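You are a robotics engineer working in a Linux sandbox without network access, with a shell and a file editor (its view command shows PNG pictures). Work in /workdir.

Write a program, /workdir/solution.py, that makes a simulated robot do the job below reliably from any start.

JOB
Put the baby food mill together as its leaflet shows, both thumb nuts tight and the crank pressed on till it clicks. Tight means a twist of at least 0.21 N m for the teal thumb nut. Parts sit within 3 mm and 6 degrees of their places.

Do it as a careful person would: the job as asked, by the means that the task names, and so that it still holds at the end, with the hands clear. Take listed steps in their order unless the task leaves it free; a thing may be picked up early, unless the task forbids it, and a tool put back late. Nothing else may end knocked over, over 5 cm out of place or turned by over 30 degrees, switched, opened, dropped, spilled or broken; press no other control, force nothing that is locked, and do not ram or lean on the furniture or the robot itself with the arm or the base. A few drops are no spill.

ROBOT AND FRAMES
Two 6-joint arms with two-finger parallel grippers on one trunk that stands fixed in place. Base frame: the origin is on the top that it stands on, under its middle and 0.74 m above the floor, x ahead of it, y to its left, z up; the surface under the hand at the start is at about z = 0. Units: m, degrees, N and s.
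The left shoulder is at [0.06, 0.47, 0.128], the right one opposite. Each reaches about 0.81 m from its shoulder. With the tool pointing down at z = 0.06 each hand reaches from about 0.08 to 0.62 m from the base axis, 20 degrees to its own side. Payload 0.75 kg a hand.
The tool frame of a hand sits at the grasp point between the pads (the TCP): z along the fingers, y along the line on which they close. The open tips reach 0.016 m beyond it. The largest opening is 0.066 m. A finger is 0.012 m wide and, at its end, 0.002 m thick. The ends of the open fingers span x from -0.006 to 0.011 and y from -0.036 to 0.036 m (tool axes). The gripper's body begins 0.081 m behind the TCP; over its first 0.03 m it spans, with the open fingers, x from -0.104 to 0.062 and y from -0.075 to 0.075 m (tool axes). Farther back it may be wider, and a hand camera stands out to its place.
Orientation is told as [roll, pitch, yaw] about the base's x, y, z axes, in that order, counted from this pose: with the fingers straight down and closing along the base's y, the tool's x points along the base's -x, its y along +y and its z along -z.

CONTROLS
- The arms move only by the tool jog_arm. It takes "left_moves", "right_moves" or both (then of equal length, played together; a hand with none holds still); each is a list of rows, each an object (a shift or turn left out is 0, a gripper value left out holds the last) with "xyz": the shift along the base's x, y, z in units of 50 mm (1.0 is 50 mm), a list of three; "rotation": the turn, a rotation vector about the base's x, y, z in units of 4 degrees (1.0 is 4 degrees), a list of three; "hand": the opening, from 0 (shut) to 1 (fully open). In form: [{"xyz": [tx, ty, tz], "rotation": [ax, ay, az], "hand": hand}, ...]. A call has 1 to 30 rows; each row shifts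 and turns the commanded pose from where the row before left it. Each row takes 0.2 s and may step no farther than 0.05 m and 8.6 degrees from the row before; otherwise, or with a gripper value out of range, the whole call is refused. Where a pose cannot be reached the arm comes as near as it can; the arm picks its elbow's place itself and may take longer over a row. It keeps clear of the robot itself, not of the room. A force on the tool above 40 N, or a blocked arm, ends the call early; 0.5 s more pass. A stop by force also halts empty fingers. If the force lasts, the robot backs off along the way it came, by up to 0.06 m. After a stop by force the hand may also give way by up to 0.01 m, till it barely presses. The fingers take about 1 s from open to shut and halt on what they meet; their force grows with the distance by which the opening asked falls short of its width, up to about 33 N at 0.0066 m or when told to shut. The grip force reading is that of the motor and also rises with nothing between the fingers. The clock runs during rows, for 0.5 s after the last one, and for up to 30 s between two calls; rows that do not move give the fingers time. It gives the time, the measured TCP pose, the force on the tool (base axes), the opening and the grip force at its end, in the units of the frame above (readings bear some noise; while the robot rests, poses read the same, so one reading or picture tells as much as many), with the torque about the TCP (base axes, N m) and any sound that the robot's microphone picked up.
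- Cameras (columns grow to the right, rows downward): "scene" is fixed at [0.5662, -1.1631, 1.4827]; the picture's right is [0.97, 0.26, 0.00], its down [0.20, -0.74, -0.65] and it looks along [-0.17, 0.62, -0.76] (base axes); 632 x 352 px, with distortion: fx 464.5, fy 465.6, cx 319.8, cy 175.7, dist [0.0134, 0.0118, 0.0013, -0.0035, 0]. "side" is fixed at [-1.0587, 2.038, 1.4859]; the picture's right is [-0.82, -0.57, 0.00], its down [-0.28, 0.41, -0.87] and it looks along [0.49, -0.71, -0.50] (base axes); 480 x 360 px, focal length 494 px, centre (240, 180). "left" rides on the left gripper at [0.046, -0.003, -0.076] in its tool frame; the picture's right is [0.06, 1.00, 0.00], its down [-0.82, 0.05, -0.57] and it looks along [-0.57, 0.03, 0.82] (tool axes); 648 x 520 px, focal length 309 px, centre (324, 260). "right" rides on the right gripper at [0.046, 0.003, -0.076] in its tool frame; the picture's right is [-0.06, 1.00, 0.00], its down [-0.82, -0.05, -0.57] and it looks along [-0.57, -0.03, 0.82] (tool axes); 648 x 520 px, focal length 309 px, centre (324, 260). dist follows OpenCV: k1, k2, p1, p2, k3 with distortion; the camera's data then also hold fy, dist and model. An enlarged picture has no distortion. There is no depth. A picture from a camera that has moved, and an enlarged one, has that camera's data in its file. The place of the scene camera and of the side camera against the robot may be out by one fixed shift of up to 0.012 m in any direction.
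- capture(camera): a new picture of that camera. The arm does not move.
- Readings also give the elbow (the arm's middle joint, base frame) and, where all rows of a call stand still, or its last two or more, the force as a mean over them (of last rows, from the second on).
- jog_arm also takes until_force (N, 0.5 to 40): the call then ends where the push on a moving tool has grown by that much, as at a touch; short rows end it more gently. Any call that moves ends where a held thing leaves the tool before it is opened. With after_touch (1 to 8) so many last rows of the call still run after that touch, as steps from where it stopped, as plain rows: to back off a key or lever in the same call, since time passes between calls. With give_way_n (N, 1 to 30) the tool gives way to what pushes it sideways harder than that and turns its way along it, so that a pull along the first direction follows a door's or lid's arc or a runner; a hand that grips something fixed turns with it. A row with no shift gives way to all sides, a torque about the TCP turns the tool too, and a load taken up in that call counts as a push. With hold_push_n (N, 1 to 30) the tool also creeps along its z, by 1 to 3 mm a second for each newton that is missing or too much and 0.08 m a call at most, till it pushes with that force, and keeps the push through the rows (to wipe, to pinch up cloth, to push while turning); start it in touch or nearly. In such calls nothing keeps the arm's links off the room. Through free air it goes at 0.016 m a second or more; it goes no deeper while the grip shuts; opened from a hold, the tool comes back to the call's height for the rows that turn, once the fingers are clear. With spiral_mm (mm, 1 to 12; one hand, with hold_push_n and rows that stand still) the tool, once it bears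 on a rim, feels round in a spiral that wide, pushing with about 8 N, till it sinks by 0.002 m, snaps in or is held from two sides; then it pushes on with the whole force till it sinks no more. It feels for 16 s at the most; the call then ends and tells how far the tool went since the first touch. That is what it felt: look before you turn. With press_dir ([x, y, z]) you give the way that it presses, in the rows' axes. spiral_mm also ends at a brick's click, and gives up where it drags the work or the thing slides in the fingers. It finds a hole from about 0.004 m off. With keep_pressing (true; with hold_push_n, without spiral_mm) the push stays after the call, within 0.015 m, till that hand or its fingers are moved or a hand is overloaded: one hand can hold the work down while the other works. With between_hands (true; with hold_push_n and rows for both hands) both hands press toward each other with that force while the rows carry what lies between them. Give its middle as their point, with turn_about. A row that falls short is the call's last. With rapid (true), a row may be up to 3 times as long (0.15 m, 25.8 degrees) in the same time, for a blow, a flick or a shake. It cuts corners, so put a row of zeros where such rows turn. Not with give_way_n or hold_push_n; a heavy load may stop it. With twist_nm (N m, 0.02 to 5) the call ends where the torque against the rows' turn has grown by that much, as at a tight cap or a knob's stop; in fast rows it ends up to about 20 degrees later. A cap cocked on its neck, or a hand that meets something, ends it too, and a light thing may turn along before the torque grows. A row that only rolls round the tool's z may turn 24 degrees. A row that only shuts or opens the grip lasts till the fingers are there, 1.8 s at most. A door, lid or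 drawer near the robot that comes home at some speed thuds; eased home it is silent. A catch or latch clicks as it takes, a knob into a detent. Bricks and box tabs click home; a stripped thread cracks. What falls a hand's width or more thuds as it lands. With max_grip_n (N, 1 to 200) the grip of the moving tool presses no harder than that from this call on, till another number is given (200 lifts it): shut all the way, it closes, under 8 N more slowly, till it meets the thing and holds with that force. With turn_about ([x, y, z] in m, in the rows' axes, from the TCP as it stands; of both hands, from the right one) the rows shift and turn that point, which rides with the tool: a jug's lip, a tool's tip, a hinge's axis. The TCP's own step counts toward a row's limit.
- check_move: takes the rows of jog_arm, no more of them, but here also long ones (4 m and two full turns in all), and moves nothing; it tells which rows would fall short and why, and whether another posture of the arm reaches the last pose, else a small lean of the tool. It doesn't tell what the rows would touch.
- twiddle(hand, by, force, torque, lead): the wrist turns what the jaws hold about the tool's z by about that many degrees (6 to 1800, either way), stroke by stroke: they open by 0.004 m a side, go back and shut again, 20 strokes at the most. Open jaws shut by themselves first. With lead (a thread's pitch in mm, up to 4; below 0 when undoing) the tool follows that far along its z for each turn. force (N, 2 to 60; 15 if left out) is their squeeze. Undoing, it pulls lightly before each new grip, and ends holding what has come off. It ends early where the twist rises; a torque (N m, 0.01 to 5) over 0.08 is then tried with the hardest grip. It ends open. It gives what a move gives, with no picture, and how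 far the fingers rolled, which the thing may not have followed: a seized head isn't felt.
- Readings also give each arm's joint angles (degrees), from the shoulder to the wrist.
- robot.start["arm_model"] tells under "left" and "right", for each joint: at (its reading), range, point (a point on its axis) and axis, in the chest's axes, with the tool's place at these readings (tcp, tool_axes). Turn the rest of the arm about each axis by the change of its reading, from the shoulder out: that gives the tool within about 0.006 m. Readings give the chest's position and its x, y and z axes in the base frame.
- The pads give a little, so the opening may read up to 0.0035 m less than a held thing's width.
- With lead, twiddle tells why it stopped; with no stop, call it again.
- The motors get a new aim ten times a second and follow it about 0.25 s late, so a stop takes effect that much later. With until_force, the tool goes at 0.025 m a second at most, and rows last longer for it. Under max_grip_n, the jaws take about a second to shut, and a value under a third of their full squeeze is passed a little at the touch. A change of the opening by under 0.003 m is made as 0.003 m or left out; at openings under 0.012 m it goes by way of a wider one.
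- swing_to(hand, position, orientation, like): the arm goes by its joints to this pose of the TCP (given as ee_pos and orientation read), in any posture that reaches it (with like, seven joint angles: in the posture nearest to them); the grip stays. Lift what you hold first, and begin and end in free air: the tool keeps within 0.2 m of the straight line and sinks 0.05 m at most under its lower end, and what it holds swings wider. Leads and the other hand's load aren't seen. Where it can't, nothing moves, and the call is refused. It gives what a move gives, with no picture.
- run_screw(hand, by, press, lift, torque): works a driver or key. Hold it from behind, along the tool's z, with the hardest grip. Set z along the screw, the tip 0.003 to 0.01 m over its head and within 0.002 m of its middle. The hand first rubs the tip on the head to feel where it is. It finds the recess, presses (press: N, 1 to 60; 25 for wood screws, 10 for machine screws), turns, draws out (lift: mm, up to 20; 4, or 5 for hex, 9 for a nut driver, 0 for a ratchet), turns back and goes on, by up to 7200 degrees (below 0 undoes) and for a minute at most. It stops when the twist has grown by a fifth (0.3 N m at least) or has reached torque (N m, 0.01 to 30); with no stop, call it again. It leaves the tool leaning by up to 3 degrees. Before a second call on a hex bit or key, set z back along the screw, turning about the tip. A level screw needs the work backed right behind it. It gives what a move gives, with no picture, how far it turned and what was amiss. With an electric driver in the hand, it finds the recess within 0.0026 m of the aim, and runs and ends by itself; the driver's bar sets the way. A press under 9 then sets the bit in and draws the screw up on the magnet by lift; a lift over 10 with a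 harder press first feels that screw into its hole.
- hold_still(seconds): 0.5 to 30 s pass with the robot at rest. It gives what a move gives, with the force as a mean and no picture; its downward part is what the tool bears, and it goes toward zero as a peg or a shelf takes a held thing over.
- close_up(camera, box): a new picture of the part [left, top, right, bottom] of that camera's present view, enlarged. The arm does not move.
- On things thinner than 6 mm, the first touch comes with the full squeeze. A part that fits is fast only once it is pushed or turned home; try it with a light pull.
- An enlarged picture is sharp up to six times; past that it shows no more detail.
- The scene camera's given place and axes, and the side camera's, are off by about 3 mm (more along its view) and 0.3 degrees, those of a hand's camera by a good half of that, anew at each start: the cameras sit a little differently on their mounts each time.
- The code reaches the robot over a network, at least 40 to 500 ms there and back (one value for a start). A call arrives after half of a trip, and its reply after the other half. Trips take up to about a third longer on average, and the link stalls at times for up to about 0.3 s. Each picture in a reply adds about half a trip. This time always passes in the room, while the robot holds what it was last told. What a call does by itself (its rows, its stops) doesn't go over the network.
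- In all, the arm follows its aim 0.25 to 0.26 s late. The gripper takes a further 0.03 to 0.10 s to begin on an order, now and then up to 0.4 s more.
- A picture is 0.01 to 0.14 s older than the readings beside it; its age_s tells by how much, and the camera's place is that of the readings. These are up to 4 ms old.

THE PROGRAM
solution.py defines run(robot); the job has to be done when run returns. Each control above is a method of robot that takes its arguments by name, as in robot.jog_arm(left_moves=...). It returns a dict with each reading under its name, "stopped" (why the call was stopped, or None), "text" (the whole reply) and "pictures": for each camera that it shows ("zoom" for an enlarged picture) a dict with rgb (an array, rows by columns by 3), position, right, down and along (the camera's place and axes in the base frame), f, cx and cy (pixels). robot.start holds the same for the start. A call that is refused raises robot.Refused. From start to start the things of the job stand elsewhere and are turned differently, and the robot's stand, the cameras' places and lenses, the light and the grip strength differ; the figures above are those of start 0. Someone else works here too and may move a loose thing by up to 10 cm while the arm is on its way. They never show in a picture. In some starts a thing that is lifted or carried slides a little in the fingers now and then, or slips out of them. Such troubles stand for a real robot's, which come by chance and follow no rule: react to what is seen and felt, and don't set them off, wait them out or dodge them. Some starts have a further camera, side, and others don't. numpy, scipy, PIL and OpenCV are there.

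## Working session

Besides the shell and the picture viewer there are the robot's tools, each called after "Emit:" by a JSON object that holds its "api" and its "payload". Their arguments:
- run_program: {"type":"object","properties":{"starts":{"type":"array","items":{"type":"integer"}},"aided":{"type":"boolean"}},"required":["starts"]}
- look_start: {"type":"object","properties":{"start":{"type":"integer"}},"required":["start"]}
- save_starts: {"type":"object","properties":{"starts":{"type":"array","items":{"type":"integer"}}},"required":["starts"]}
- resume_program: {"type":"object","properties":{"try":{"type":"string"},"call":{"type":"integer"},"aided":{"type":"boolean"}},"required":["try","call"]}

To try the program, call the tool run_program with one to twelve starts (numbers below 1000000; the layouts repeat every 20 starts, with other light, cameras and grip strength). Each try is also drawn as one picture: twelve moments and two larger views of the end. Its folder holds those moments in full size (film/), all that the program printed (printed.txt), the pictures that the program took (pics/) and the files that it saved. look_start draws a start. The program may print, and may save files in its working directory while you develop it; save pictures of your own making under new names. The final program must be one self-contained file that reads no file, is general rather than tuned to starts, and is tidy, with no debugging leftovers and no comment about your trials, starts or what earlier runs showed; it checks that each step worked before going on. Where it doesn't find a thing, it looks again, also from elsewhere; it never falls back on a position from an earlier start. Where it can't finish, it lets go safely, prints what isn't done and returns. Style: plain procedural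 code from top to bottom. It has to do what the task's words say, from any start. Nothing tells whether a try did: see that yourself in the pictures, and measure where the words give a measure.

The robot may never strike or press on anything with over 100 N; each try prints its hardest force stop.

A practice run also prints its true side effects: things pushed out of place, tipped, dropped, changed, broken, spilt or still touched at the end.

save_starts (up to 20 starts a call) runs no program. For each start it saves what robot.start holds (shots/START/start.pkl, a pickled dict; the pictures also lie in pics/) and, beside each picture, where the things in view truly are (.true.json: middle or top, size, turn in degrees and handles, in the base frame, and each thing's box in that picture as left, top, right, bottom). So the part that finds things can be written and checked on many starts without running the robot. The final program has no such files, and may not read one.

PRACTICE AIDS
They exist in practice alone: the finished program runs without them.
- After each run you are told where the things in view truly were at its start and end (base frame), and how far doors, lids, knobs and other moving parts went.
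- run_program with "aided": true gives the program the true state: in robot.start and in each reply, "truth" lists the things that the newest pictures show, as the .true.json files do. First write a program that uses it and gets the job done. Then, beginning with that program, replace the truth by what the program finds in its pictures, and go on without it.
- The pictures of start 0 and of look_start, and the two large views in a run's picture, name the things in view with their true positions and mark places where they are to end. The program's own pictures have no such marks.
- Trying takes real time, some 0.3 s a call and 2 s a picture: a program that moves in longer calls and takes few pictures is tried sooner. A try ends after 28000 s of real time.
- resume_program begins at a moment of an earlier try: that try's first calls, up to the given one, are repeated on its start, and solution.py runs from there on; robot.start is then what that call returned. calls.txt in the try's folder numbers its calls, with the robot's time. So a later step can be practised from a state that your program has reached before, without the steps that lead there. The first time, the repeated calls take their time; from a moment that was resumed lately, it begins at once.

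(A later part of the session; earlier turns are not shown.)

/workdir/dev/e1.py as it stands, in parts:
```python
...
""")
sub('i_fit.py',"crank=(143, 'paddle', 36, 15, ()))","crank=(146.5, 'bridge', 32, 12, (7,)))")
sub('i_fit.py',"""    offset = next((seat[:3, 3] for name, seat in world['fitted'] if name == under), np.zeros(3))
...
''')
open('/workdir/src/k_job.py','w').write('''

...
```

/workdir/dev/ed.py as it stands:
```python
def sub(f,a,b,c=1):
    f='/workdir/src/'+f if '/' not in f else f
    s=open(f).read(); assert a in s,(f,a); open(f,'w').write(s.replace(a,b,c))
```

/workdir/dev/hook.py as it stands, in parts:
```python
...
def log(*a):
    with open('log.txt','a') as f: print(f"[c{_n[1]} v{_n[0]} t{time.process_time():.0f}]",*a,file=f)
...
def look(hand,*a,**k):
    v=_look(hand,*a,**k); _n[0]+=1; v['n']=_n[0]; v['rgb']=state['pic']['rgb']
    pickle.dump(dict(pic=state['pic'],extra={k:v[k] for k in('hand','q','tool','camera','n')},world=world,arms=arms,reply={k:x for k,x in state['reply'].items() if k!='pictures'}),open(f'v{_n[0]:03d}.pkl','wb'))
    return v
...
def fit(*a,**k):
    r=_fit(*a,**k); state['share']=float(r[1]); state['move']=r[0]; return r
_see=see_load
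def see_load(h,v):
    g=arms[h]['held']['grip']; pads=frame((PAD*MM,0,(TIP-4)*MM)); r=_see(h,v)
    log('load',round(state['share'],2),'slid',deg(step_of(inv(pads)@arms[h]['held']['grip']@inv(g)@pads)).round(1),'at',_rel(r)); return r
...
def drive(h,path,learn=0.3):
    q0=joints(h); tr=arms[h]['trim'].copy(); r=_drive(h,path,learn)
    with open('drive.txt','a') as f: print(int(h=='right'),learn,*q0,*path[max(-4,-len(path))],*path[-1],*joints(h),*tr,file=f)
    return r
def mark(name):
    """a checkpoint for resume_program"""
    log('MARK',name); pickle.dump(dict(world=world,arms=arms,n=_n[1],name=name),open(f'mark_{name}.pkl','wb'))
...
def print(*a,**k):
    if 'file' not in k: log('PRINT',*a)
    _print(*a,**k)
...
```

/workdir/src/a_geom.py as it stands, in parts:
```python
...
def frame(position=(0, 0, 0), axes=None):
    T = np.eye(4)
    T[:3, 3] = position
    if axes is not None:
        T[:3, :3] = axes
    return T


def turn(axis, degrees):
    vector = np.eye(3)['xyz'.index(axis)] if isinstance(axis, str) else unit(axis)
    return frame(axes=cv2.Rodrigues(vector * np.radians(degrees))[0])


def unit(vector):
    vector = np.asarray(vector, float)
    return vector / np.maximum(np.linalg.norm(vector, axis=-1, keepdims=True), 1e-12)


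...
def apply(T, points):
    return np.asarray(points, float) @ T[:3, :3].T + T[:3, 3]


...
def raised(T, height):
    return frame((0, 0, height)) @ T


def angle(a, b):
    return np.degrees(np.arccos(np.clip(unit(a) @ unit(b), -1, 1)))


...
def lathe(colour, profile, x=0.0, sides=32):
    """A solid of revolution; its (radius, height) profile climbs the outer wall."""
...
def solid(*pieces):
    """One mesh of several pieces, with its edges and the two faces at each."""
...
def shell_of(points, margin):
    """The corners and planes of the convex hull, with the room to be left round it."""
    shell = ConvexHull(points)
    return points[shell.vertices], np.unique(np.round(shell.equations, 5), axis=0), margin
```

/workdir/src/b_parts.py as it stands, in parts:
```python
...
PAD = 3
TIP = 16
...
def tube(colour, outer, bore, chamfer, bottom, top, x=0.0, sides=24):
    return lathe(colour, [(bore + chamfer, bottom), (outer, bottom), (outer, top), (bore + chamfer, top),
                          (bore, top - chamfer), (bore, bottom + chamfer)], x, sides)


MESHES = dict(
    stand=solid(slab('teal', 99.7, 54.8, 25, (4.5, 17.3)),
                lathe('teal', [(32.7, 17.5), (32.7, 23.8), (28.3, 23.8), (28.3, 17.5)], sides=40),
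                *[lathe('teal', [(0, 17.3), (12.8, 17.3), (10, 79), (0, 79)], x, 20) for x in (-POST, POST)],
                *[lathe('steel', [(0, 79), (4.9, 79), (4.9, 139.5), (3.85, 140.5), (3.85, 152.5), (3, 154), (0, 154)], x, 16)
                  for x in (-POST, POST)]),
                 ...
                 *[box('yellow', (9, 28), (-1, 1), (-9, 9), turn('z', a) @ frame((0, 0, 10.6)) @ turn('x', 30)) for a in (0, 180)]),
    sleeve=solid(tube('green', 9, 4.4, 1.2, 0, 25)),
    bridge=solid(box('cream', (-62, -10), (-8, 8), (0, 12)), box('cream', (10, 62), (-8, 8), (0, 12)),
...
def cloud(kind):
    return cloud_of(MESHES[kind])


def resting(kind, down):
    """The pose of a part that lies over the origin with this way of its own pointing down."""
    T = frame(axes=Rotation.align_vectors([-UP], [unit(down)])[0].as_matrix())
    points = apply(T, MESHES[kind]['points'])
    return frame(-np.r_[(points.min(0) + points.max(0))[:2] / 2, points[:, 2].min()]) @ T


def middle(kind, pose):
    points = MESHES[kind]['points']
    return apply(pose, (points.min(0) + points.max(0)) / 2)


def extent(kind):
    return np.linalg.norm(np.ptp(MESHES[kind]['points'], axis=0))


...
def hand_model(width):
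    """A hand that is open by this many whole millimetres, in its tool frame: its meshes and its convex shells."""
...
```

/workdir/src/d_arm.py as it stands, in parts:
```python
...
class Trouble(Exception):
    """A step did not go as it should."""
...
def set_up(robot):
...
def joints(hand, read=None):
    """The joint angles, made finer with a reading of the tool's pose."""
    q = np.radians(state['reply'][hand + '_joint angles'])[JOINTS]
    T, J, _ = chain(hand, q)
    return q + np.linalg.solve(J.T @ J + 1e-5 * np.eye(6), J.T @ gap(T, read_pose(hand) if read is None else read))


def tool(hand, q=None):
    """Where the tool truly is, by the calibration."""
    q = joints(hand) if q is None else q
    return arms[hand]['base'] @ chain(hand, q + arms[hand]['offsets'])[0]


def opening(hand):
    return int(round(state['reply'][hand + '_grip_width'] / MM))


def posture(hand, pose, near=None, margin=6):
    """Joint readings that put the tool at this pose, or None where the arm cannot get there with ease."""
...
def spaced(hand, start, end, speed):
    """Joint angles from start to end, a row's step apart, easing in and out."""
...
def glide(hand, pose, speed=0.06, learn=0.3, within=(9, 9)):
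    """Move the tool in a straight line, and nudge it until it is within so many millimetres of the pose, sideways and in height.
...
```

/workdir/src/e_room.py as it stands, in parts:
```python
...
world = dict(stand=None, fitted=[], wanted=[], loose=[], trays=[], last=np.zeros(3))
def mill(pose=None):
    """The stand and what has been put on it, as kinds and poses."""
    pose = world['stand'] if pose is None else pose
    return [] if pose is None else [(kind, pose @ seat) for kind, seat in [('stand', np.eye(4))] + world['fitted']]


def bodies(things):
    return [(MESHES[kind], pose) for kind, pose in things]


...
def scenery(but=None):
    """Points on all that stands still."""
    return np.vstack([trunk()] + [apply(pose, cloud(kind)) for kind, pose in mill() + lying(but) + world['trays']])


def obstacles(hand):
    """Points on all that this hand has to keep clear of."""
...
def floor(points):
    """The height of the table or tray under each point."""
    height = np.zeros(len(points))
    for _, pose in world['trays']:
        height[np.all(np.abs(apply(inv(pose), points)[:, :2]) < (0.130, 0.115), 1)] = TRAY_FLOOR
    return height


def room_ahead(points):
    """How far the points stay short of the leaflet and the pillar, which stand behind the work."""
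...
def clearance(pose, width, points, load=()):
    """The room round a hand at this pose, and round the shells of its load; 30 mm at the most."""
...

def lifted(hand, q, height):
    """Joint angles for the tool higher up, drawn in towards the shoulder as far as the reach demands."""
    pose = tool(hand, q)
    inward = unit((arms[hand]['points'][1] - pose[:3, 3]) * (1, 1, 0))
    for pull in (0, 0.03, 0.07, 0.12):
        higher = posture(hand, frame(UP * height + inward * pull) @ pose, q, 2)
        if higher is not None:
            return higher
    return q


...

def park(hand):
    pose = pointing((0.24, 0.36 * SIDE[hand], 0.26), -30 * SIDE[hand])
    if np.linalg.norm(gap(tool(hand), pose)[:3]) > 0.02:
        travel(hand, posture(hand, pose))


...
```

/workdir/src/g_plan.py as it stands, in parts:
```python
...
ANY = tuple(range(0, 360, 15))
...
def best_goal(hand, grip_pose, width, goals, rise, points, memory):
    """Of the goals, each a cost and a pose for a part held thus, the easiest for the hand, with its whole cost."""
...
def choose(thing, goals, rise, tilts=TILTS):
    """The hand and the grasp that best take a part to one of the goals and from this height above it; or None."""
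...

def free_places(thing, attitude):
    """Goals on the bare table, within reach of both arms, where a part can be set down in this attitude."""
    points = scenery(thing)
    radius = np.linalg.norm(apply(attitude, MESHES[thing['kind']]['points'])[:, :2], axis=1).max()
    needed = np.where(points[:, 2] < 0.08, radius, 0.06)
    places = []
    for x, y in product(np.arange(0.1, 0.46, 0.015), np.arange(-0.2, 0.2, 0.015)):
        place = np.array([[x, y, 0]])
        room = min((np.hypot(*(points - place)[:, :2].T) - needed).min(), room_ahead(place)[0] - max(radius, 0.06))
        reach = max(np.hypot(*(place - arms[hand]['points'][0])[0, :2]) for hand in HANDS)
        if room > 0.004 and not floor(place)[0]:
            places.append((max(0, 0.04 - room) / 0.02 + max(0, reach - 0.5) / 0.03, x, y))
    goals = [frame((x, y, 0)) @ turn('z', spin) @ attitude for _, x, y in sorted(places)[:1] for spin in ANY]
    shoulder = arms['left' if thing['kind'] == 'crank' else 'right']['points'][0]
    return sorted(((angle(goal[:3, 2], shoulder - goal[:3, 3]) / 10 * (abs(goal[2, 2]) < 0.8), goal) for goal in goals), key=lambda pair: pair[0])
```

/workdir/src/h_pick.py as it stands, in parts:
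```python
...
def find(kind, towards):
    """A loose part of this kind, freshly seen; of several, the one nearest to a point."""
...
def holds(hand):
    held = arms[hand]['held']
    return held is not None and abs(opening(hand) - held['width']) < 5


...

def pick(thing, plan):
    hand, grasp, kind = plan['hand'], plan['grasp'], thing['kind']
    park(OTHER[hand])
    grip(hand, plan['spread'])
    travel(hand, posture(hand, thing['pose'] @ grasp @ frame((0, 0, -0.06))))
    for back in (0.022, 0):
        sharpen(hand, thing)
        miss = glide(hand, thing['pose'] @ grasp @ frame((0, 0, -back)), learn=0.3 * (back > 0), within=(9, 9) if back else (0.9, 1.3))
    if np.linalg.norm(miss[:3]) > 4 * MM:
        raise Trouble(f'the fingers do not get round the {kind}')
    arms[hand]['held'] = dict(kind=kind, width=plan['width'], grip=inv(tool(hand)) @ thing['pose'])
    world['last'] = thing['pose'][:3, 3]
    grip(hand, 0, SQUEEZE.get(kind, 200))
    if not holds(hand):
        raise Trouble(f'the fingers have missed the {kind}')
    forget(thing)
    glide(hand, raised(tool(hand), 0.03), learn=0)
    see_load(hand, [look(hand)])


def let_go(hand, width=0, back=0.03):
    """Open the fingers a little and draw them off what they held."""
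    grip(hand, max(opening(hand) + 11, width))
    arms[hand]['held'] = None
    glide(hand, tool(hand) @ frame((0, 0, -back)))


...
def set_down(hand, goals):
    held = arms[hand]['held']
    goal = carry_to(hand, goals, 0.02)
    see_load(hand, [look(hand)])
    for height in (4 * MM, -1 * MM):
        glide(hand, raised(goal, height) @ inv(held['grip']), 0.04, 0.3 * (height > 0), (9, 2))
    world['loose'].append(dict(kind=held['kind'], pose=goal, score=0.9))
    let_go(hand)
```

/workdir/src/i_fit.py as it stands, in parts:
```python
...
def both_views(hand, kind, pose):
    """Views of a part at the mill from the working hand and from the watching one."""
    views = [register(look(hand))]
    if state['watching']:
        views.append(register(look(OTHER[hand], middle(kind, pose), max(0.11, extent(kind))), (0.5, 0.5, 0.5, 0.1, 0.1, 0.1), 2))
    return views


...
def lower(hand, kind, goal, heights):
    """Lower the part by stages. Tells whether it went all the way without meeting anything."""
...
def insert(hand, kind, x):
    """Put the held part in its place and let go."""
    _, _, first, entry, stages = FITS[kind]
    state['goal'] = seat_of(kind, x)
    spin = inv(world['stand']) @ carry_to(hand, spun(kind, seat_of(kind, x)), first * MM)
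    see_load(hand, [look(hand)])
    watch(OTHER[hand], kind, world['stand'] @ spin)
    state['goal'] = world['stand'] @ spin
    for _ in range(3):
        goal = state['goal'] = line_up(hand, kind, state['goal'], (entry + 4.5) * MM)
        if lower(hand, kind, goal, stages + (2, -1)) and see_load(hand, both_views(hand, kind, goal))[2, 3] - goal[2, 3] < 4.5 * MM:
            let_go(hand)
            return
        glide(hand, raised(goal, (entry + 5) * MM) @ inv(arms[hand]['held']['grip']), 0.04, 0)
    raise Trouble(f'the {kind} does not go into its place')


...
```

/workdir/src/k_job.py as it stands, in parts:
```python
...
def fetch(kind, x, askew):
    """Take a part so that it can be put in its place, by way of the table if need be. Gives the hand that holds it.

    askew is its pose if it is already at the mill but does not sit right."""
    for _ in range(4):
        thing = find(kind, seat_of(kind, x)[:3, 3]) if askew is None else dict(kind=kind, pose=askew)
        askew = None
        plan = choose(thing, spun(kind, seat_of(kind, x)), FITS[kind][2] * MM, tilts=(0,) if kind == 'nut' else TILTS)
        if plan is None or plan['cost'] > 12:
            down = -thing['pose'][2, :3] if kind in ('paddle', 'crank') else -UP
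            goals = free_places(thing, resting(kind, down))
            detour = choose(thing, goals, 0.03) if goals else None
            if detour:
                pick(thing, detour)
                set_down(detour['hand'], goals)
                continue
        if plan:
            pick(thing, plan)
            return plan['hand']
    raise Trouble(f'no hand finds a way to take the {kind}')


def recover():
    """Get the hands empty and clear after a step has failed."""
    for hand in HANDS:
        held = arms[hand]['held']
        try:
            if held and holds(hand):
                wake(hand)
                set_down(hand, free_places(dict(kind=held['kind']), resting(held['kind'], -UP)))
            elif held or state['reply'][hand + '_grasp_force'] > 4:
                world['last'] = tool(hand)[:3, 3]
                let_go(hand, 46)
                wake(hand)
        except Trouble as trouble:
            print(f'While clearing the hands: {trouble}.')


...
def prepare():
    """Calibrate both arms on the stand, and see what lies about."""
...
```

View /workdir/dev/m.png

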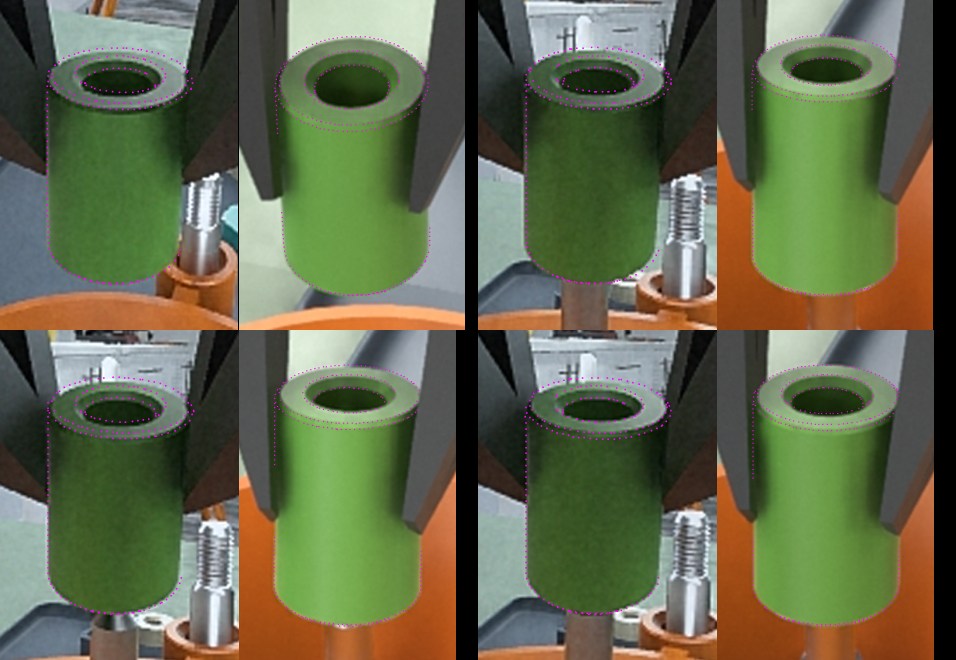

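```bash
cd /workdir; python - <<'E'
exec(open('dev/ed.py').read())
sub('b_parts.py',"    sleeve=solid(tube('green', 9, 4.4, 1.2, 0, 25)),","    sleeve=solid(lathe('green', [(5.6, 0), (8.5, 0), (9, 0.5), (9, 24.5), (8.5, 25), (5.6, 25), (4.4, 23.8), (4.4, 1.2)], sides=24)),")
s=open('src/e_room.py').read()
a=s.index('def lifted'); b=s.index('def park')
s=s[:a]+'''def lifted(hand, q, height, pulls=(0, 0.03, 0.07, 0.12)):
    """Joint angles for the tool higher up, drawn in towards the shoulder as far as the reach demands."""
    pose = tool(hand, q)
    inward = unit((arms[hand]['points'][1] - pose[:3, 3]) * (1, 1, 0))
    for pull in pulls:
        higher = posture(hand, frame(UP * height + inward * pull) @ pose, q, 2)
        if higher is not None:
            return higher
    return q


def travel(hand, goal):
    """Take the arm to these joint angles, over or round whatever is in the way."""
    if goal is None:
        raise Trouble(f'the {hand} arm is at the end of its reach')
    arms[hand]['base'] = arms[hand]['footing']
    start, points, held = joints(hand), obstacles(hand), arms[hand]['held']
    load = [shell_of(apply(held['grip'], MESHES[held['kind']]['points']), 0)] if held else []
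    ends = [(tool(hand, q), clearance(tool(hand, q), opening(hand), points, load)) for q in (start, goal)]

    @lru_cache(None)
    def spare(q):
        pose = tool(hand, np.array(q))
        needed = min(room + 0.3 * np.linalg.norm(gap(pose, end) * (1, 1, 0.3, 0.1, 0.1, 0.1)) - 2 * MM for end, room in ends)
        return clearance(pose, opening(hand), points, load) - min(0.02, needed)

    best, heights = (-1, None), (0, 0.04, 0.09, 0.15, 0.22)
    for up, down, pull in sorted(product(heights, heights, (0, 0.06, 0.12)), key=sum):
        first, last = (lifted(hand, q, height) if height else q for q, height in ((start, up), (goal, down)))
        stops = [start, first] + [lifted(hand, (first + last) / 2, 0, (pull,))] * (pull > 0) + [last, goal]
        path = [q for a, b in zip(stops, stops[1:]) if a is not b for q in spaced(hand, a, b, 0.16)]
        least = 1
        for q in (q for a, b in zip([start] + path, path) for q in ((a + b) / 2, b)):
            least = min(least, spare(tuple(q)))
            if least < best[0]:
                break
        if least > best[0] + MM:
            best = (least, path)
        if best[0] >= -MM:
            break
    if best[0] < -0.012:
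        raise Trouble(f'the {hand} hand finds no free way')
    if not drive(hand, best[1], learn=0):
        raise Trouble(f'the {hand} hand was stopped on its way')


'''+s[b:]
open('src/e_room.py','w').write(s)

s=open('src/h_pick.py').read()
a=s.index('def see_load'); b=s.index('def pick')
s=s[:a]+'''def see_load(hand, views, strict=True):
    """Measure how the part sits in the fingers, in which it may have slid or swung. Gives its pose."""
    held = arms[hand]['held']
    if not holds(hand):
        raise Trouble(f"the {held['kind']} has left the fingers")
    kind, pose = held['kind'], tool(hand) @ held['grip']
    others = [(hand_model(opening(hand))['fingers'], tool(hand))] + bodies(mill())
    pads = tool(hand) @ frame((PAD * MM, 0, (TIP - 4) * MM))
    small = extent(kind) < 0.06
    depth, lean = 3 if len(views) > 1 else 0.2 if small else 1, 0.02 if small else 2
    guesses = [(0, pose, 4, lean), (0.02, tool(hand) @ held['taken'], 4, lean), (0.04, pose, 9, lean)]
    for drop, swing in ((5, 0), (0, 6), (0, -6), (10, 0), (0, 14), (0, -14), (0, 25), (0, -25), (0, 40), (0, -40)):
        guesses.append((0.1 + abs(swing) / 300, raised(pads @ turn('y', swing) @ inv(pads) @ pose, -drop * MM), 4, 2))
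    best = (0, pose)
    for doubt, guess, search, lean in guesses:
        if best[0] + 2 * doubt < 0.85:
            move, share, _ = fit(views, bodies([(kind, guess)]), others, pads @ turn('y', -35), (3, 1.5, depth, lean, lean, lean), search)
            best = max(best, (share - doubt, move @ guess), key=lambda pair: pair[0])
    state['share'] = best[0]
    if best[0] > 0.4:
        held['grip'] = inv(tool(hand)) @ best[1]
    elif strict:
        raise Trouble(f'the {kind} does not sit in the fingers as it should')
    return tool(hand) @ held['grip']


'''+s[b:]
s=s.replace("""    arms[hand]['held'] = dict(kind=kind, width=plan['width'], grip=inv(tool(hand)) @ thing['pose'])
""","""    taken = inv(tool(hand)) @ thing['pose']
    arms[hand]['held'] = dict(kind=kind, width=plan['width'], grip=taken, taken=taken, home=thing['pose'])
""")
s=s.replace("    see_load(hand, [look(hand)])\n    for height in (4","    see_load(hand, [look(hand)], strict=False)\n    for height in (4")
s=s.replace("    world['loose'].append(dict(kind=held['kind'], pose=goal, score=0.9))\n","    world['loose'].append(dict(kind=held['kind'], pose=goal, score=0.9))\n    world['last'] = goal[:3, 3]\n")
s+='''

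def put_back(hand):
    """Be rid of the held part: upright on a free place, or else where and how it was taken."""
    held = arms[hand]['held']
    for goals in free_places(dict(kind=held['kind']), resting(held['kind'], -UP)):
        if best_goal(hand, held['grip'], held['width'], goals, 0.02, scenery(), {})[1] is not None:
            return set_down(hand, goals)
    pose = held['home'] @ inv(held['taken'])
    sag = (apply(held['home'], cloud(held['kind'])) - apply(pose @ held['grip'], cloud(held['kind'])))[:, 2].max()
    travel(hand, posture(hand, raised(pose, 0.03), margin=0))
    glide(hand, raised(pose, max(sag, 0)))
    world['last'] = held['home'][:3, 3]
    let_go(hand)
'''
open('src/h_pick.py','w').write(s)

s=open('src/g_plan.py').read()
a=s.index('def free_places')
s=s[:a]+'''def free_places(thing, attitude):
    """For each of a few places on the bare table, within reach of both arms: the goals that set a part down there in this attitude."""
    points = scenery(thing)
    radius = np.linalg.norm(apply(attitude, MESHES[thing['kind']]['points'])[:, :2], axis=1).max()
    needed = np.where(points[:, 2] < 0.08, radius, 0.06)
    places, chosen = [], []
    for x, y in product(np.arange(0.1, 0.46, 0.015), np.arange(-0.2, 0.25, 0.015)):
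        place = np.array([[x, y, 0]])
        room = min((np.hypot(*(points - place)[:, :2].T) - needed).min(), room_ahead(place)[0] - max(radius, 0.06))
        reach = max(np.hypot(*(place - arms[hand]['points'][0])[0, :2]) for hand in HANDS)
        if room > 0.004 and not floor(place)[0]:
            places.append((max(0, 0.04 - room) / 0.02 + max(0, reach - 0.5) / 0.03, x, y))
    shoulder = arms['left' if thing['kind'] == 'crank' else 'right']['points'][0]
    for _, x, y in sorted(places):
        if len(chosen) < 4 and all(np.hypot(x - a, y - b) > 0.06 for a, b in chosen):
            chosen.append((x, y))
            goals = [frame((x, y, 0)) @ turn('z', spin) @ attitude for spin in ANY]
            yield sorted(((angle(goal[:3, 2], shoulder - goal[:3, 3]) / 10 * (abs(goal[2, 2]) < 0.8), goal) for goal in goals), key=lambda pair: pair[0])
'''
open('src/g_plan.py','w').write(s)

sub('i_fit.py',"""        if lower(hand, kind, goal, stages + (2, -1)) and see_load(hand, both_views(hand, kind, goal))[2, 3] - goal[2, 3] < 4.5 * MM:
            let_go(hand)
            return
""","""        if lower(hand, kind, goal, stages + (2, -1)):
            if see_load(hand, both_views(hand, kind, goal), strict=False)[2, 3] - goal[2, 3] < 4.5 * MM:
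                return let_go(hand)
""")
sub('k_job.py',"""            goals = free_places(thing, resting(kind, down))
            detour = choose(thing, goals, 0.03) if goals else None
            if detour:
""","""            detours = ((choose(thing, goals, 0.03), goals) for goals in free_places(thing, resting(kind, down)))
            detour, goals = next((pair for pair in detours if pair[0]), (None, None))
            if detour:
""")
sub('k_job.py',"                set_down(hand, free_places(dict(kind=held['kind']), resting(held['kind'], -UP)))","                put_back(hand)")
E
cat > solution.py <<'E'
exec(open('/workdir/dev/hook.py').read())
def run(robot):
    set_up(robot); prepare(); mark('prep')
    for kind in ('crank','paddle'):
        try: find(kind,np.zeros(3))
        except Trouble as e: print(e)
    mark('seen')
    for t in world['loose']: log(t['kind'],round(t['score'],2),(middle(t['kind'],t['pose'])*1000).round(),t['pose'][2,:3])
E
```

```text
(no output)
```

Emit:
{"api": "run_program", "payload": {"starts": [29,30,37,22,23,34,32,27,28,35,38,39]}}

```text
start 29: the program ran to its end; ended at 102 s after 51 calls; force stops 0; side effects: none; picture: runs/036_start29/film.png
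truly, at the start (base frame, m): food mill stand middle [0.295, 0.07, 0.077], turned -90.0 degrees; green catch cup middle [0.27, 0.27, 0.028], turned -90.0 degrees; orange mill hopper middle [0.385, 0.325, 0.033], turned -90.0 degrees; sieve disc middle [0.405, -0.13, 0.013], turned -90.0 degrees; yellow mill paddle middle [0.407, -0.321, 0.009], turned 79.0 degrees; green spacer sleeve middle [0.433, -0.274, 0.016], turned -55.0 degrees; cream mill bridge middle [0.26, -0.185, 0.01], turned -90.0 degrees; teal thumb nut middle [0.33, -0.185, 0.012], turned -90.0 degrees; teal thumb nut middle [0.301, -0.339, 0.008], turned -59.0 degrees; red mill crank middle [0.279, 0.444, 0.016], turned -107.0 degrees; paddle tray middle [0.335, -0.185, 0.01], turned -90.0 degrees; food mill leaflet middle [0.577, 0.18, 0.133], turned -90.0 degrees; hopper tray middle [0.335, 0.325, 0.01], turned -90.0 degrees
truly, at the end (base frame, m): food mill stand middle [0.295, 0.07, 0.077], turned -90.0 degrees; green catch cup middle [0.27, 0.27, 0.028], turned -90.0 degrees; orange mill hopper middle [0.385, 0.325, 0.033], turned -90.0 degrees; sieve disc middle [0.405, -0.13, 0.013], turned -90.0 degrees; yellow mill paddle middle [0.407, -0.321, 0.009], turned 79.0 degrees; green spacer sleeve middle [0.433, -0.274, 0.016], turned -55.0 degrees; cream mill bridge middle [0.26, -0.185, 0.01], turned -90.0 degrees; teal thumb nut middle [0.33, -0.185, 0.012], turned -90.0 degrees; teal thumb nut middle [0.301, -0.339, 0.008], turned -59.0 degrees; red mill crank middle [0.279, 0.444, 0.016], turned -107.0 degrees; paddle tray middle [0.335, -0.185, 0.01], turned -90.0 degrees; hopper tray middle [0.335, 0.325, 0.01], turned -90.0 degrees; food mill leaflet middle [0.577, 0.18, 0.133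], turned -90.0 degrees

start 30: the program ran to its end; ended at 102 s after 51 calls; force stops 0; side effects: none; picture: runs/036_start30/film.png
truly, at the start (base frame, m): food mill stand middle [0.245, 0.02, 0.077], turned -90.0 degrees; green catch cup middle [0.22, 0.22, 0.028], turned -90.0 degrees; orange mill hopper middle [0.335, 0.275, 0.033], turned -90.0 degrees; sieve disc middle [0.355, -0.18, 0.013], turned -90.0 degrees; yellow mill paddle middle [0.425, -0.344, 0.007], turned -31.0 degrees; green spacer sleeve middle [0.36, -0.25, 0.016], turned 38.0 degrees; cream mill bridge middle [0.21, -0.235, 0.01], turned -90.0 degrees; teal thumb nut middle [0.28, -0.383, 0.008], turned -171.0 degrees; teal thumb nut middle [0.28, -0.295, 0.012], turned -90.0 degrees; red mill crank middle [0.229, 0.435, 0.01], turned -163.0 degrees; food mill leaflet middle [0.533, 0.149, 0.133], turned -90.0 degrees; paddle tray middle [0.285, -0.235, 0.01], turned -90.0 degrees; hopper tray middle [0.285, 0.275, 0.01], turned -90.0 degrees
truly, at the end (base frame, m): food mill stand middle [0.245, 0.02, 0.077], turned -90.0 degrees; green catch cup middle [0.22, 0.22, 0.028], turned -90.0 degrees; orange mill hopper middle [0.335, 0.275, 0.033], turned -90.0 degrees; sieve disc middle [0.355, -0.18, 0.013], turned -90.0 degrees; yellow mill paddle middle [0.425, -0.344, 0.007], turned -31.0 degrees; green spacer sleeve middle [0.36, -0.25, 0.016], turned 38.0 degrees; cream mill bridge middle [0.21, -0.235, 0.01], turned -90.0 degrees; teal thumb nut middle [0.28, -0.383, 0.008], turned -171.0 degrees; teal thumb nut middle [0.28, -0.295, 0.012], turned -90.0 degrees; red mill crank middle [0.229, 0.435, 0.01], turned -163.0 degrees; paddle tray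 middle [0.285, -0.235, 0.01], turned -90.0 degrees; hopper tray middle [0.285, 0.275, 0.01], turned -90.0 degrees; food mill leaflet middle [0.533, 0.149, 0.133], turned -90.0 degrees

start 37: the program ran to its end; ended at 100 s after 51 calls; force stops 0; side effects: none; picture: runs/036_start37/film.png
truly, at the start (base frame, m): food mill stand middle [0.295, 0.07, 0.077], turned -90.0 degrees; green catch cup middle [0.27, 0.27, 0.028], turned -90.0 degrees; orange mill hopper middle [0.385, 0.325, 0.033], turned -90.0 degrees; sieve disc middle [0.429, -0.16, 0.013], turned 76.0 degrees; yellow mill paddle middle [0.497, -0.353, 0.007], turned 32.0 degrees; green spacer sleeve middle [0.386, -0.224, 0.016], turned -92.0 degrees; cream mill bridge middle [0.294, -0.276, 0.01], turned 176.0 degrees; teal thumb nut middle [0.33, -0.185, 0.012], turned -90.0 degrees; teal thumb nut middle [0.307, -0.333, 0.008], turned -63.0 degrees; paddle tray middle [0.335, -0.185, 0.01], turned -90.0 degrees; food mill leaflet middle [0.578, 0.216, 0.133], turned -90.0 degrees; hopper tray middle [0.335, 0.325, 0.01], turned -90.0 degrees
truly, at the end (base frame, m): food mill stand middle [0.295, 0.07, 0.077], turned -90.0 degrees; green catch cup middle [0.27, 0.27, 0.028], turned -90.0 degrees; orange mill hopper middle [0.385, 0.325, 0.033], turned -90.0 degrees; sieve disc middle [0.429, -0.16, 0.013], turned 76.0 degrees; yellow mill paddle middle [0.497, -0.353, 0.007], turned 32.0 degrees; green spacer sleeve middle [0.386, -0.224, 0.016], turned -92.0 degrees; cream mill bridge middle [0.294, -0.276, 0.01], turned 176.0 degrees; teal thumb nut middle [0.33, -0.185, 0.012], turned -90.0 degrees; teal thumb nut middle [0.307, -0.333, 0.008],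 turned -63.0 degrees; paddle tray middle [0.335, -0.185, 0.01], turned -90.0 degrees; hopper tray middle [0.335, 0.325, 0.01], turned -90.0 degrees; food mill leaflet middle [0.578, 0.216, 0.133], turned -90.0 degrees

start 22: the program ran to its end; ended at 94 s after 51 calls; force stops 0; side effects: none; picture: runs/036_start22/film.png
truly, at the start (base frame, m): food mill stand middle [0.245, 0.02, 0.077], turned -90.0 degrees; green catch cup middle [0.22, 0.22, 0.028], turned -90.0 degrees; orange mill hopper middle [0.367, 0.338, 0.033], turned -85.0 degrees; sieve disc middle [0.358, -0.204, 0.013], turned 136.0 degrees; yellow mill paddle middle [0.434, -0.373, 0.038], turned -102.0 degrees; green spacer sleeve middle [0.311, -0.348, 0.017], turned 45.0 degrees; cream mill bridge middle [0.21, -0.235, 0.01], turned -90.0 degrees; teal thumb nut middle [0.073, -0.293, 0.008], turned 34.0 degrees; teal thumb nut middle [0.261, -0.315, 0.012], turned 169.0 degrees; red mill crank middle [0.21, 0.38, 0.017], turned 91.0 degrees; paddle tray middle [0.285, -0.235, 0.01], turned -90.0 degrees; food mill leaflet middle [0.547, 0.174, 0.133], turned -89.0 degrees; hopper tray middle [0.285, 0.275, 0.01], turned -90.0 degrees
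truly, at the end (base frame, m): food mill stand middle [0.245, 0.02, 0.077], turned -90.0 degrees; green catch cup middle [0.22, 0.22, 0.028], turned -90.0 degrees; orange mill hopper middle [0.367, 0.338, 0.033], turned -85.0 degrees; sieve disc middle [0.358, -0.204, 0.013], turned 136.0 degrees; yellow mill paddle middle [0.434, -0.373, 0.038], turned -102.0 degrees; green spacer sleeve middle [0.311, -0.348, 0.017], turned 45.0 degrees; cream mill bridge middle [0.21, -0.235, 0.01], turned -90.0 degrees; teal thumb nut middle [0.073, -0.293, 0.008], turned 34.0 degrees; teal thumb nut middle [0.261, -0.315, 0.012], turned 169.0 degrees; red mill crank middle [0.21, 0.38, 0.017], turned 91.0 degrees; paddle tray middle [0.285, -0.235, 0.01], turned -90.0 degrees; hopper tray middle [0.285, 0.275, 0.01], turned -90.0 degrees; food mill leaflet middle [0.547, 0.174, 0.133], turned -89.0 degrees

start 23: the program ran to its end; ended at 106 s after 51 calls; force stops 0; side effects: none; picture: runs/036_start23/film.png
truly, at the start (base frame, m): food mill stand middle [0.295, 0.07, 0.077], turned -90.0 degrees; green catch cup middle [0.27, 0.27, 0.028], turned -90.0 degrees; orange mill hopper middle [0.385, 0.325, 0.033], turned -90.0 degrees; sieve disc middle [0.405, -0.13, 0.013], turned -90.0 degrees; yellow mill paddle middle [0.47, -0.299, 0.038], turned 45.0 degrees; green spacer sleeve middle [0.223, -0.13, 0.016], turned -89.0 degrees; cream mill bridge middle [0.311, -0.261, 0.01], turned -18.0 degrees; teal thumb nut middle [0.301, -0.188, 0.012], turned -113.0 degrees; teal thumb nut middle [0.302, -0.358, 0.008], turned 135.0 degrees; red mill crank middle [0.253, 0.365, 0.014], turned 88.0 degrees; paddle tray middle [0.335, -0.185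, 0.01], turned -90.0 degrees; food mill leaflet middle [0.599, 0.181, 0.133], turned -93.0 degrees; hopper tray middle [0.335, 0.325, 0.01], turned -90.0 degrees
truly, at the end (base frame, m): food mill stand middle [0.295, 0.07, 0.077], turned -90.0 degrees; green catch cup middle [0.27, 0.27, 0.028], turned -90.0 degrees; orange mill hopper middle [0.385, 0.325, 0.033], turned -90.0 degrees; sieve disc middle [0.405, -0.13, 0.013], turned -90.0 degrees; yellow mill paddle middle [0.47, -0.299, 0.038], turned 45.0 degrees; green spacer sleeve middle [0.223, -0.13, 0.016], turned -89.0 degrees; cream mill bridge middle [0.311, -0.261, 0.01], turned -18.0 degrees; teal thumb nut middle [0.301, -0.188, 0.012], turned -113.0 degrees; teal thumb nut middle [0.302, -0.358, 0.008], turned 135.0 degrees; red mill crank middle [0.253, 0.365, 0.014], turned 88.0 degrees; paddle tray middle [0.335, -0.185, 0.01], turned -90.0 degrees; hopper tray middle [0.335, 0.325, 0.01], turned -90.0 degrees; food mill leaflet middle [0.599, 0.181, 0.133], turned -93.0 degrees

start 34: the program ran to its end; ended at 97 s after 51 calls; force stops 0; side effects: none; picture: runs/036_start34/film.png
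truly, at the start (base frame, m): food mill stand middle [0.295, 0.07, 0.077], turned -90.0 degrees; green catch cup middle [0.27, 0.27, 0.028], turned -90.0 degrees; orange mill hopper middle [0.385, 0.325, 0.033], turned -90.0 degrees; sieve disc middle [0.405, -0.13, 0.013], turned -90.0 degrees; yellow mill paddle middle [0.357, -0.31, 0.038], turned 166.0 degrees; green spacer sleeve middle [0.418, -0.204, 0.016], turned 70.0 degrees; cream mill bridge middle [0.26, -0.185, 0.01], turned -90.0 degrees; teal thumb nut middle [0.093, -0.186, 0.008], turned -117.0 degrees; teal thumb nut middle [0.33, -0.245, 0.012], turned -90.0 degrees; red mill crank middle [0.283, 0.353, 0.014], turned 59.0 degrees; paddle tray middle [0.335, -0.185, 0.01], turned -90.0 degrees; food mill leaflet middle [0.598, 0.193, 0.133], turned -91.0 degrees; hopper tray middle [0.335, 0.325, 0.01], turned -90.0 degrees
truly, at the end (base frame, m): food mill stand middle [0.295, 0.07, 0.077], turned -90.0 degrees; green catch cup middle [0.27, 0.27, 0.028], turned -90.0 degrees; orange mill hopper middle [0.385, 0.325, 0.033], turned -90.0 degrees; sieve disc middle [0.405, -0.13, 0.013], turned -90.0 degrees; yellow mill paddle middle [0.357, -0.31, 0.038], turned 166.0 degrees; green spacer sleeve middle [0.418, -0.204, 0.016], turned 70.0 degrees; cream mill bridge middle [0.26, -0.185, 0.01], turned -90.0 degrees; teal thumb nut middle [0.093, -0.186, 0.008], turned -117.0 degrees; teal thumb nut middle [0.33, -0.245, 0.012], turned -90.0 degrees; red mill crank middle [0.283, 0.353, 0.014], turned 59.0 degrees; paddle tray middle [0.335, -0.185, 0.01], turned -90.0 degrees; hopper tray middle [0.335, 0.325, 0.01], turned -90.0 degrees; food mill leaflet middle [0.598, 0.193, 0.133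], turned -91.0 degrees

start 32: the program ran to its end; ended at 103 s after 54 calls; force stops 0; side effects: none; picture: runs/036_start32/film.png
truly, at the start (base frame, m): food mill stand middle [0.295, 0.07, 0.077], turned -90.0 degrees; green catch cup middle [0.294, 0.474, 0.024], turned -10.0 degrees; orange mill hopper middle [0.385, 0.325, 0.033], turned -90.0 degrees; sieve disc middle [0.405, -0.13, 0.013], turned -90.0 degrees; yellow mill paddle middle [0.472, -0.249, 0.036], turned 7.0 degrees; green spacer sleeve middle [0.432, -0.337, 0.012], turned 152.0 degrees; cream mill bridge middle [0.26, -0.185, 0.01], turned -90.0 degrees; teal thumb nut middle [0.155, -0.175, 0.008], turned -122.0 degrees; teal thumb nut middle [0.295, -0.337, 0.008], turned -112.0 degrees; red mill crank middle [0.249, 0.386, 0.014], turned 49.0 degrees; food mill leaflet middle [0.594, 0.187, 0.133], turned -92.0 degrees; paddle tray middle [0.335, -0.185, 0.01], turned -90.0 degrees; hopper tray middle [0.335, 0.325, 0.01], turned -90.0 degrees
truly, at the end (base frame, m): food mill stand middle [0.295, 0.07, 0.077], turned -90.0 degrees; green catch cup middle [0.294, 0.474, 0.024], turned -10.0 degrees; orange mill hopper middle [0.385, 0.325, 0.033], turned -90.0 degrees; sieve disc middle [0.405, -0.13, 0.013], turned -90.0 degrees; yellow mill paddle middle [0.472, -0.249, 0.036], turned 7.0 degrees; green spacer sleeve middle [0.432, -0.337, 0.012], turned 152.0 degrees; cream mill bridge middle [0.26, -0.185, 0.01], turned -90.0 degrees; teal thumb nut middle [0.155, -0.175, 0.008], turned -122.0 degrees; teal thumb nut middle [0.295, -0.337, 0.008], turned -112.0 degrees; red mill crank middle [0.249, 0.386, 0.014], turned 49.0 degrees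; paddle tray middle [0.335, -0.185, 0.01], turned -90.0 degrees; hopper tray middle [0.335, 0.325, 0.01], turned -90.0 degrees; food mill leaflet middle [0.594, 0.187, 0.133], turned -92.0 degrees

start 27: the program ran to its end; ended at 100 s after 51 calls; force stops 0; side effects: none; picture: runs/036_start27/film.png
truly, at the start (base frame, m): food mill stand middle [0.245, 0.02, 0.077], turned -90.0 degrees; green catch cup middle [0.22, 0.22, 0.028], turned -90.0 degrees; orange mill hopper middle [0.335, 0.275, 0.033], turned -90.0 degrees; sieve disc middle [0.355, -0.18, 0.013], turned -90.0 degrees; yellow mill paddle middle [0.382, -0.314, 0.042], turned -119.0 degrees; green spacer sleeve middle [0.317, -0.289, 0.016], turned 135.0 degrees; cream mill bridge middle [0.21, -0.235, 0.01], turned -90.0 degrees; teal thumb nut middle [0.28, -0.235, 0.012], turned -90.0 degrees; teal thumb nut middle [0.262, -0.315, 0.012], turned -44.0 degrees; red mill crank middle [0.18, 0.348, 0.014], turned -87.0 degrees; paddle tray middle [0.285, -0.235, 0.01], turned -90.0 degrees; food mill leaflet middle [0.543, 0.17, 0.133], turned -87.0 degrees; hopper tray middle [0.285, 0.275, 0.01], turned -90.0 degrees
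truly, at the end (base frame, m): food mill stand middle [0.245, 0.02, 0.077], turned -90.0 degrees; green catch cup middle [0.22, 0.22, 0.028], turned -90.0 degrees; orange mill hopper middle [0.335, 0.275, 0.033], turned -90.0 degrees; sieve disc middle [0.355, -0.18, 0.013], turned -90.0 degrees; yellow mill paddle middle [0.382, -0.314, 0.042], turned -119.0 degrees; green spacer sleeve middle [0.317, -0.289, 0.016], turned 135.0 degrees; cream mill bridge middle [0.21, -0.235, 0.01], turned -90.0 degrees; teal thumb nut middle [0.28, -0.235, 0.012], turned -90.0 degrees; teal thumb nut middle [0.262, -0.315, 0.012], turned -44.0 degrees; red mill crank middle [0.18, 0.348, 0.014], turned -87.0 degrees; paddle tray middle [0.285, -0.235, 0.01], turned -90.0 degrees; hopper tray middle [0.285, 0.275, 0.01], turned -90.0 degrees; food mill leaflet middle [0.543, 0.17, 0.133], turned -87.0 degrees; big cog tray middle [0.245, -0.285, -0.264], turned 90.0 degrees

start 28: the program ran to its end; ended at 116 s after 51 calls; force stops 0; side effects: none; picture: runs/036_start28/film.png
truly, at the start (base frame, m): food mill stand middle [0.295, 0.07, 0.077], turned -90.0 degrees; green catch cup middle [0.27, 0.27, 0.028], turned -90.0 degrees; orange mill hopper middle [0.385, 0.325, 0.033], turned -90.0 degrees; sieve disc middle [0.388, -0.128, 0.013], turned -171.0 degrees; yellow mill paddle middle [0.435, -0.216, 0.042], turned 125.0 degrees; green spacer sleeve middle [0.391, -0.328, 0.012], turned -159.0 degrees; cream mill bridge middle [0.26, -0.185, 0.01], turned -90.0 degrees; teal thumb nut middle [0.237, -0.331, 0.008], turned -180.0 degrees; teal thumb nut middle [0.128, -0.195, 0.008], turned 37.0 degrees; red mill crank middle [0.221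, 0.449, 0.015], turned -42.0 degrees; paddle tray middle [0.335, -0.185, 0.01], turned -90.0 degrees; hopper tray middle [0.335, 0.325, 0.01], turned -90.0 degrees; food mill leaflet middle [0.59, 0.243, 0.133], turned -94.0 degrees
truly, at the end (base frame, m): food mill stand middle [0.295, 0.07, 0.077], turned -90.0 degrees; green catch cup middle [0.27, 0.27, 0.028], turned -90.0 degrees; orange mill hopper middle [0.385, 0.325, 0.033], turned -90.0 degrees; sieve disc middle [0.388, -0.128, 0.013], turned -171.0 degrees; yellow mill paddle middle [0.435, -0.216, 0.042], turned 125.0 degrees; cream mill bridge middle [0.26, -0.185, 0.01], turned -90.0 degrees; teal thumb nut middle [0.237, -0.331, 0.008], turned -180.0 degrees; teal thumb nut middle [0.128, -0.195, 0.008], turned 37.0 degrees; red mill crank middle [0.221, 0.449, 0.015], turned -42.0 degrees; paddle tray middle [0.335, -0.185, 0.01], turned -90.0 degrees; hopper tray middle [0.335, 0.325, 0.01], turned -90.0 degrees; food mill leaflet middle [0.59, 0.243, 0.133], turned -94.0 degrees

start 35: the program ran to its end; ended at 100 s after 51 calls; force stops 0; side effects: none; picture: runs/036_start35/film.png
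truly, at the start (base frame, m): food mill stand middle [0.245, 0.02, 0.077], turned -90.0 degrees; green catch cup middle [0.22, 0.22, 0.028], turned -90.0 degrees; orange mill hopper middle [0.364, 0.272, 0.033], turned -84.0 degrees; sieve disc middle [0.317, -0.384, 0.009], turned 75.0 degrees; yellow mill paddle middle [0.353, -0.182, 0.042], turned -8.0 degrees; green spacer sleeve middle [0.402, -0.28, 0.016], turned 117.0 degrees; cream mill bridge middle [0.21, -0.235, 0.01], turned -90.0 degrees; teal thumb nut middle [0.28, -0.235, 0.012], turned -90.0 degrees; teal thumb nut middle [0.056, -0.226, 0.008], turned -27.0 degrees; red mill crank middle [0.18, 0.313, 0.017], turned 152.0 degrees; food mill leaflet middle [0.537, 0.148, 0.133], turned -89.0 degrees; paddle tray middle [0.285, -0.235, 0.01], turned -90.0 degrees; hopper tray middle [0.285, 0.275, 0.01], turned -90.0 degrees
truly, at the end (base frame, m): food mill stand middle [0.245, 0.02, 0.077], turned -90.0 degrees; green catch cup middle [0.22, 0.22, 0.028], turned -90.0 degrees; orange mill hopper middle [0.364, 0.272, 0.033], turned -84.0 degrees; sieve disc middle [0.317, -0.384, 0.009], turned 75.0 degrees; yellow mill paddle middle [0.353, -0.182, 0.042], turned -8.0 degrees; green spacer sleeve middle [0.402, -0.28, 0.016], turned 117.0 degrees; cream mill bridge middle [0.21, -0.235, 0.01], turned -90.0 degrees; teal thumb nut middle [0.28, -0.235, 0.012], turned -90.0 degrees; teal thumb nut middle [0.056, -0.226, 0.008], turned -27.0 degrees; red mill crank middle [0.18, 0.313, 0.017], turned 152.0 degrees; paddle tray middle [0.285, -0.235, 0.01], turned -90.0 degrees; hopper tray middle [0.285, 0.275, 0.01], turned -90.0 degrees; food mill leaflet middle [0.537, 0.148, 0.133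], turned -89.0 degrees

start 38: the program ran to its end; ended at 115 s after 51 calls; force stops 0; side effects: none; picture: runs/036_start38/film.png
truly, at the start (base frame, m): food mill stand middle [0.245, 0.02, 0.077], turned -90.0 degrees; green catch cup middle [0.22, 0.22, 0.028], turned -90.0 degrees; orange mill hopper middle [0.335, 0.275, 0.033], turned -90.0 degrees; sieve disc middle [0.394, -0.389, 0.009], turned -19.0 degrees; yellow mill paddle middle [0.4, -0.297, 0.042], turned 66.0 degrees; green spacer sleeve middle [0.289, -0.312, 0.016], turned 104.0 degrees; cream mill bridge middle [0.21, -0.235, 0.01], turned -90.0 degrees; teal thumb nut middle [0.276, -0.388, 0.008], turned 9.0 degrees; teal thumb nut middle [0.101, -0.252, 0.008], turned 25.0 degrees; red mill crank middle [0.212, 0.312, 0.014], turned 158.0 degrees; paddle tray middle [0.285, -0.235, 0.01], turned -90.0 degrees; food mill leaflet middle [0.55, 0.207, 0.133], turned -93.0 degrees; hopper tray middle [0.285, 0.275, 0.01], turned -90.0 degrees
truly, at the end (base frame, m): food mill stand middle [0.245, 0.02, 0.077], turned -90.0 degrees; green catch cup middle [0.22, 0.22, 0.028], turned -90.0 degrees; orange mill hopper middle [0.335, 0.275, 0.033], turned -90.0 degrees; sieve disc middle [0.394, -0.389, 0.009], turned -19.0 degrees; yellow mill paddle middle [0.4, -0.297, 0.042], turned 66.0 degrees; green spacer sleeve middle [0.289, -0.312, 0.016], turned 104.0 degrees; cream mill bridge middle [0.21, -0.235, 0.01], turned -90.0 degrees; teal thumb nut middle [0.276, -0.388, 0.008], turned 9.0 degrees; teal thumb nut middle [0.101, -0.252, 0.008], turned 25.0 degrees; red mill crank middle [0.212, 0.312, 0.014], turned 158.0 degrees; paddle tray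 middle [0.285, -0.235, 0.01], turned -90.0 degrees; hopper tray middle [0.285, 0.275, 0.01], turned -90.0 degrees; food mill leaflet middle [0.55, 0.207, 0.133], turned -93.0 degrees; big cog tray middle [0.245, -0.285, -0.264], turned 90.0 degrees

start 39: the program ran to its end; ended at 119 s after 51 calls; force stops 0; side effects: none; picture: runs/036_start39/film.png
truly, at the start (base frame, m): food mill stand middle [0.295, 0.07, 0.077], turned -90.0 degrees; green catch cup middle [0.27, 0.27, 0.028], turned -90.0 degrees; orange mill hopper middle [0.385, 0.325, 0.033], turned -90.0 degrees; sieve disc middle [0.405, -0.13, 0.013], turned -90.0 degrees; yellow mill paddle middle [0.391, -0.263, 0.042], turned 162.0 degrees; green spacer sleeve middle [0.383, -0.334, 0.012], turned 140.0 degrees; cream mill bridge middle [0.26, -0.185, 0.01], turned -90.0 degrees; teal thumb nut middle [0.33, -0.185, 0.012], turned -90.0 degrees; teal thumb nut middle [0.331, -0.335, 0.008], turned -99.0 degrees; red mill crank middle [0.295, 0.476, 0.01], turned -4.0 degrees; paddle tray middle [0.335, -0.185, 0.01], turned -90.0 degrees; hopper tray middle [0.335, 0.325, 0.01], turned -90.0 degrees; food mill leaflet middle [0.594, 0.204, 0.133], turned -86.0 degrees
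truly, at the end (base frame, m): food mill stand middle [0.295, 0.07, 0.077], turned -90.0 degrees; green catch cup middle [0.27, 0.27, 0.028], turned -90.0 degrees; orange mill hopper middle [0.385, 0.325, 0.033], turned -90.0 degrees; sieve disc middle [0.405, -0.13, 0.013], turned -90.0 degrees; yellow mill paddle middle [0.391, -0.263, 0.042], turned 162.0 degrees; green spacer sleeve middle [0.383, -0.334, 0.012], turned 140.0 degrees; cream mill bridge middle [0.26, -0.185, 0.01], turned -90.0 degrees; teal thumb nut middle [0.33, -0.185, 0.012], turned -90.0 degrees; teal thumb nut middle [0.331, -0.335, 0.008], turned -99.0 degrees; red mill crank middle [0.295, 0.476, 0.01], turned -4.0 degrees; paddle tray middle [0.335, -0.185, 0.01], turned -90.0 degrees; hopper tray middle [0.335, 0.325, 0.01], turned -90.0 degrees; food mill leaflet middle [0.594, 0.204, 0.133], turned -86.0 degrees
```

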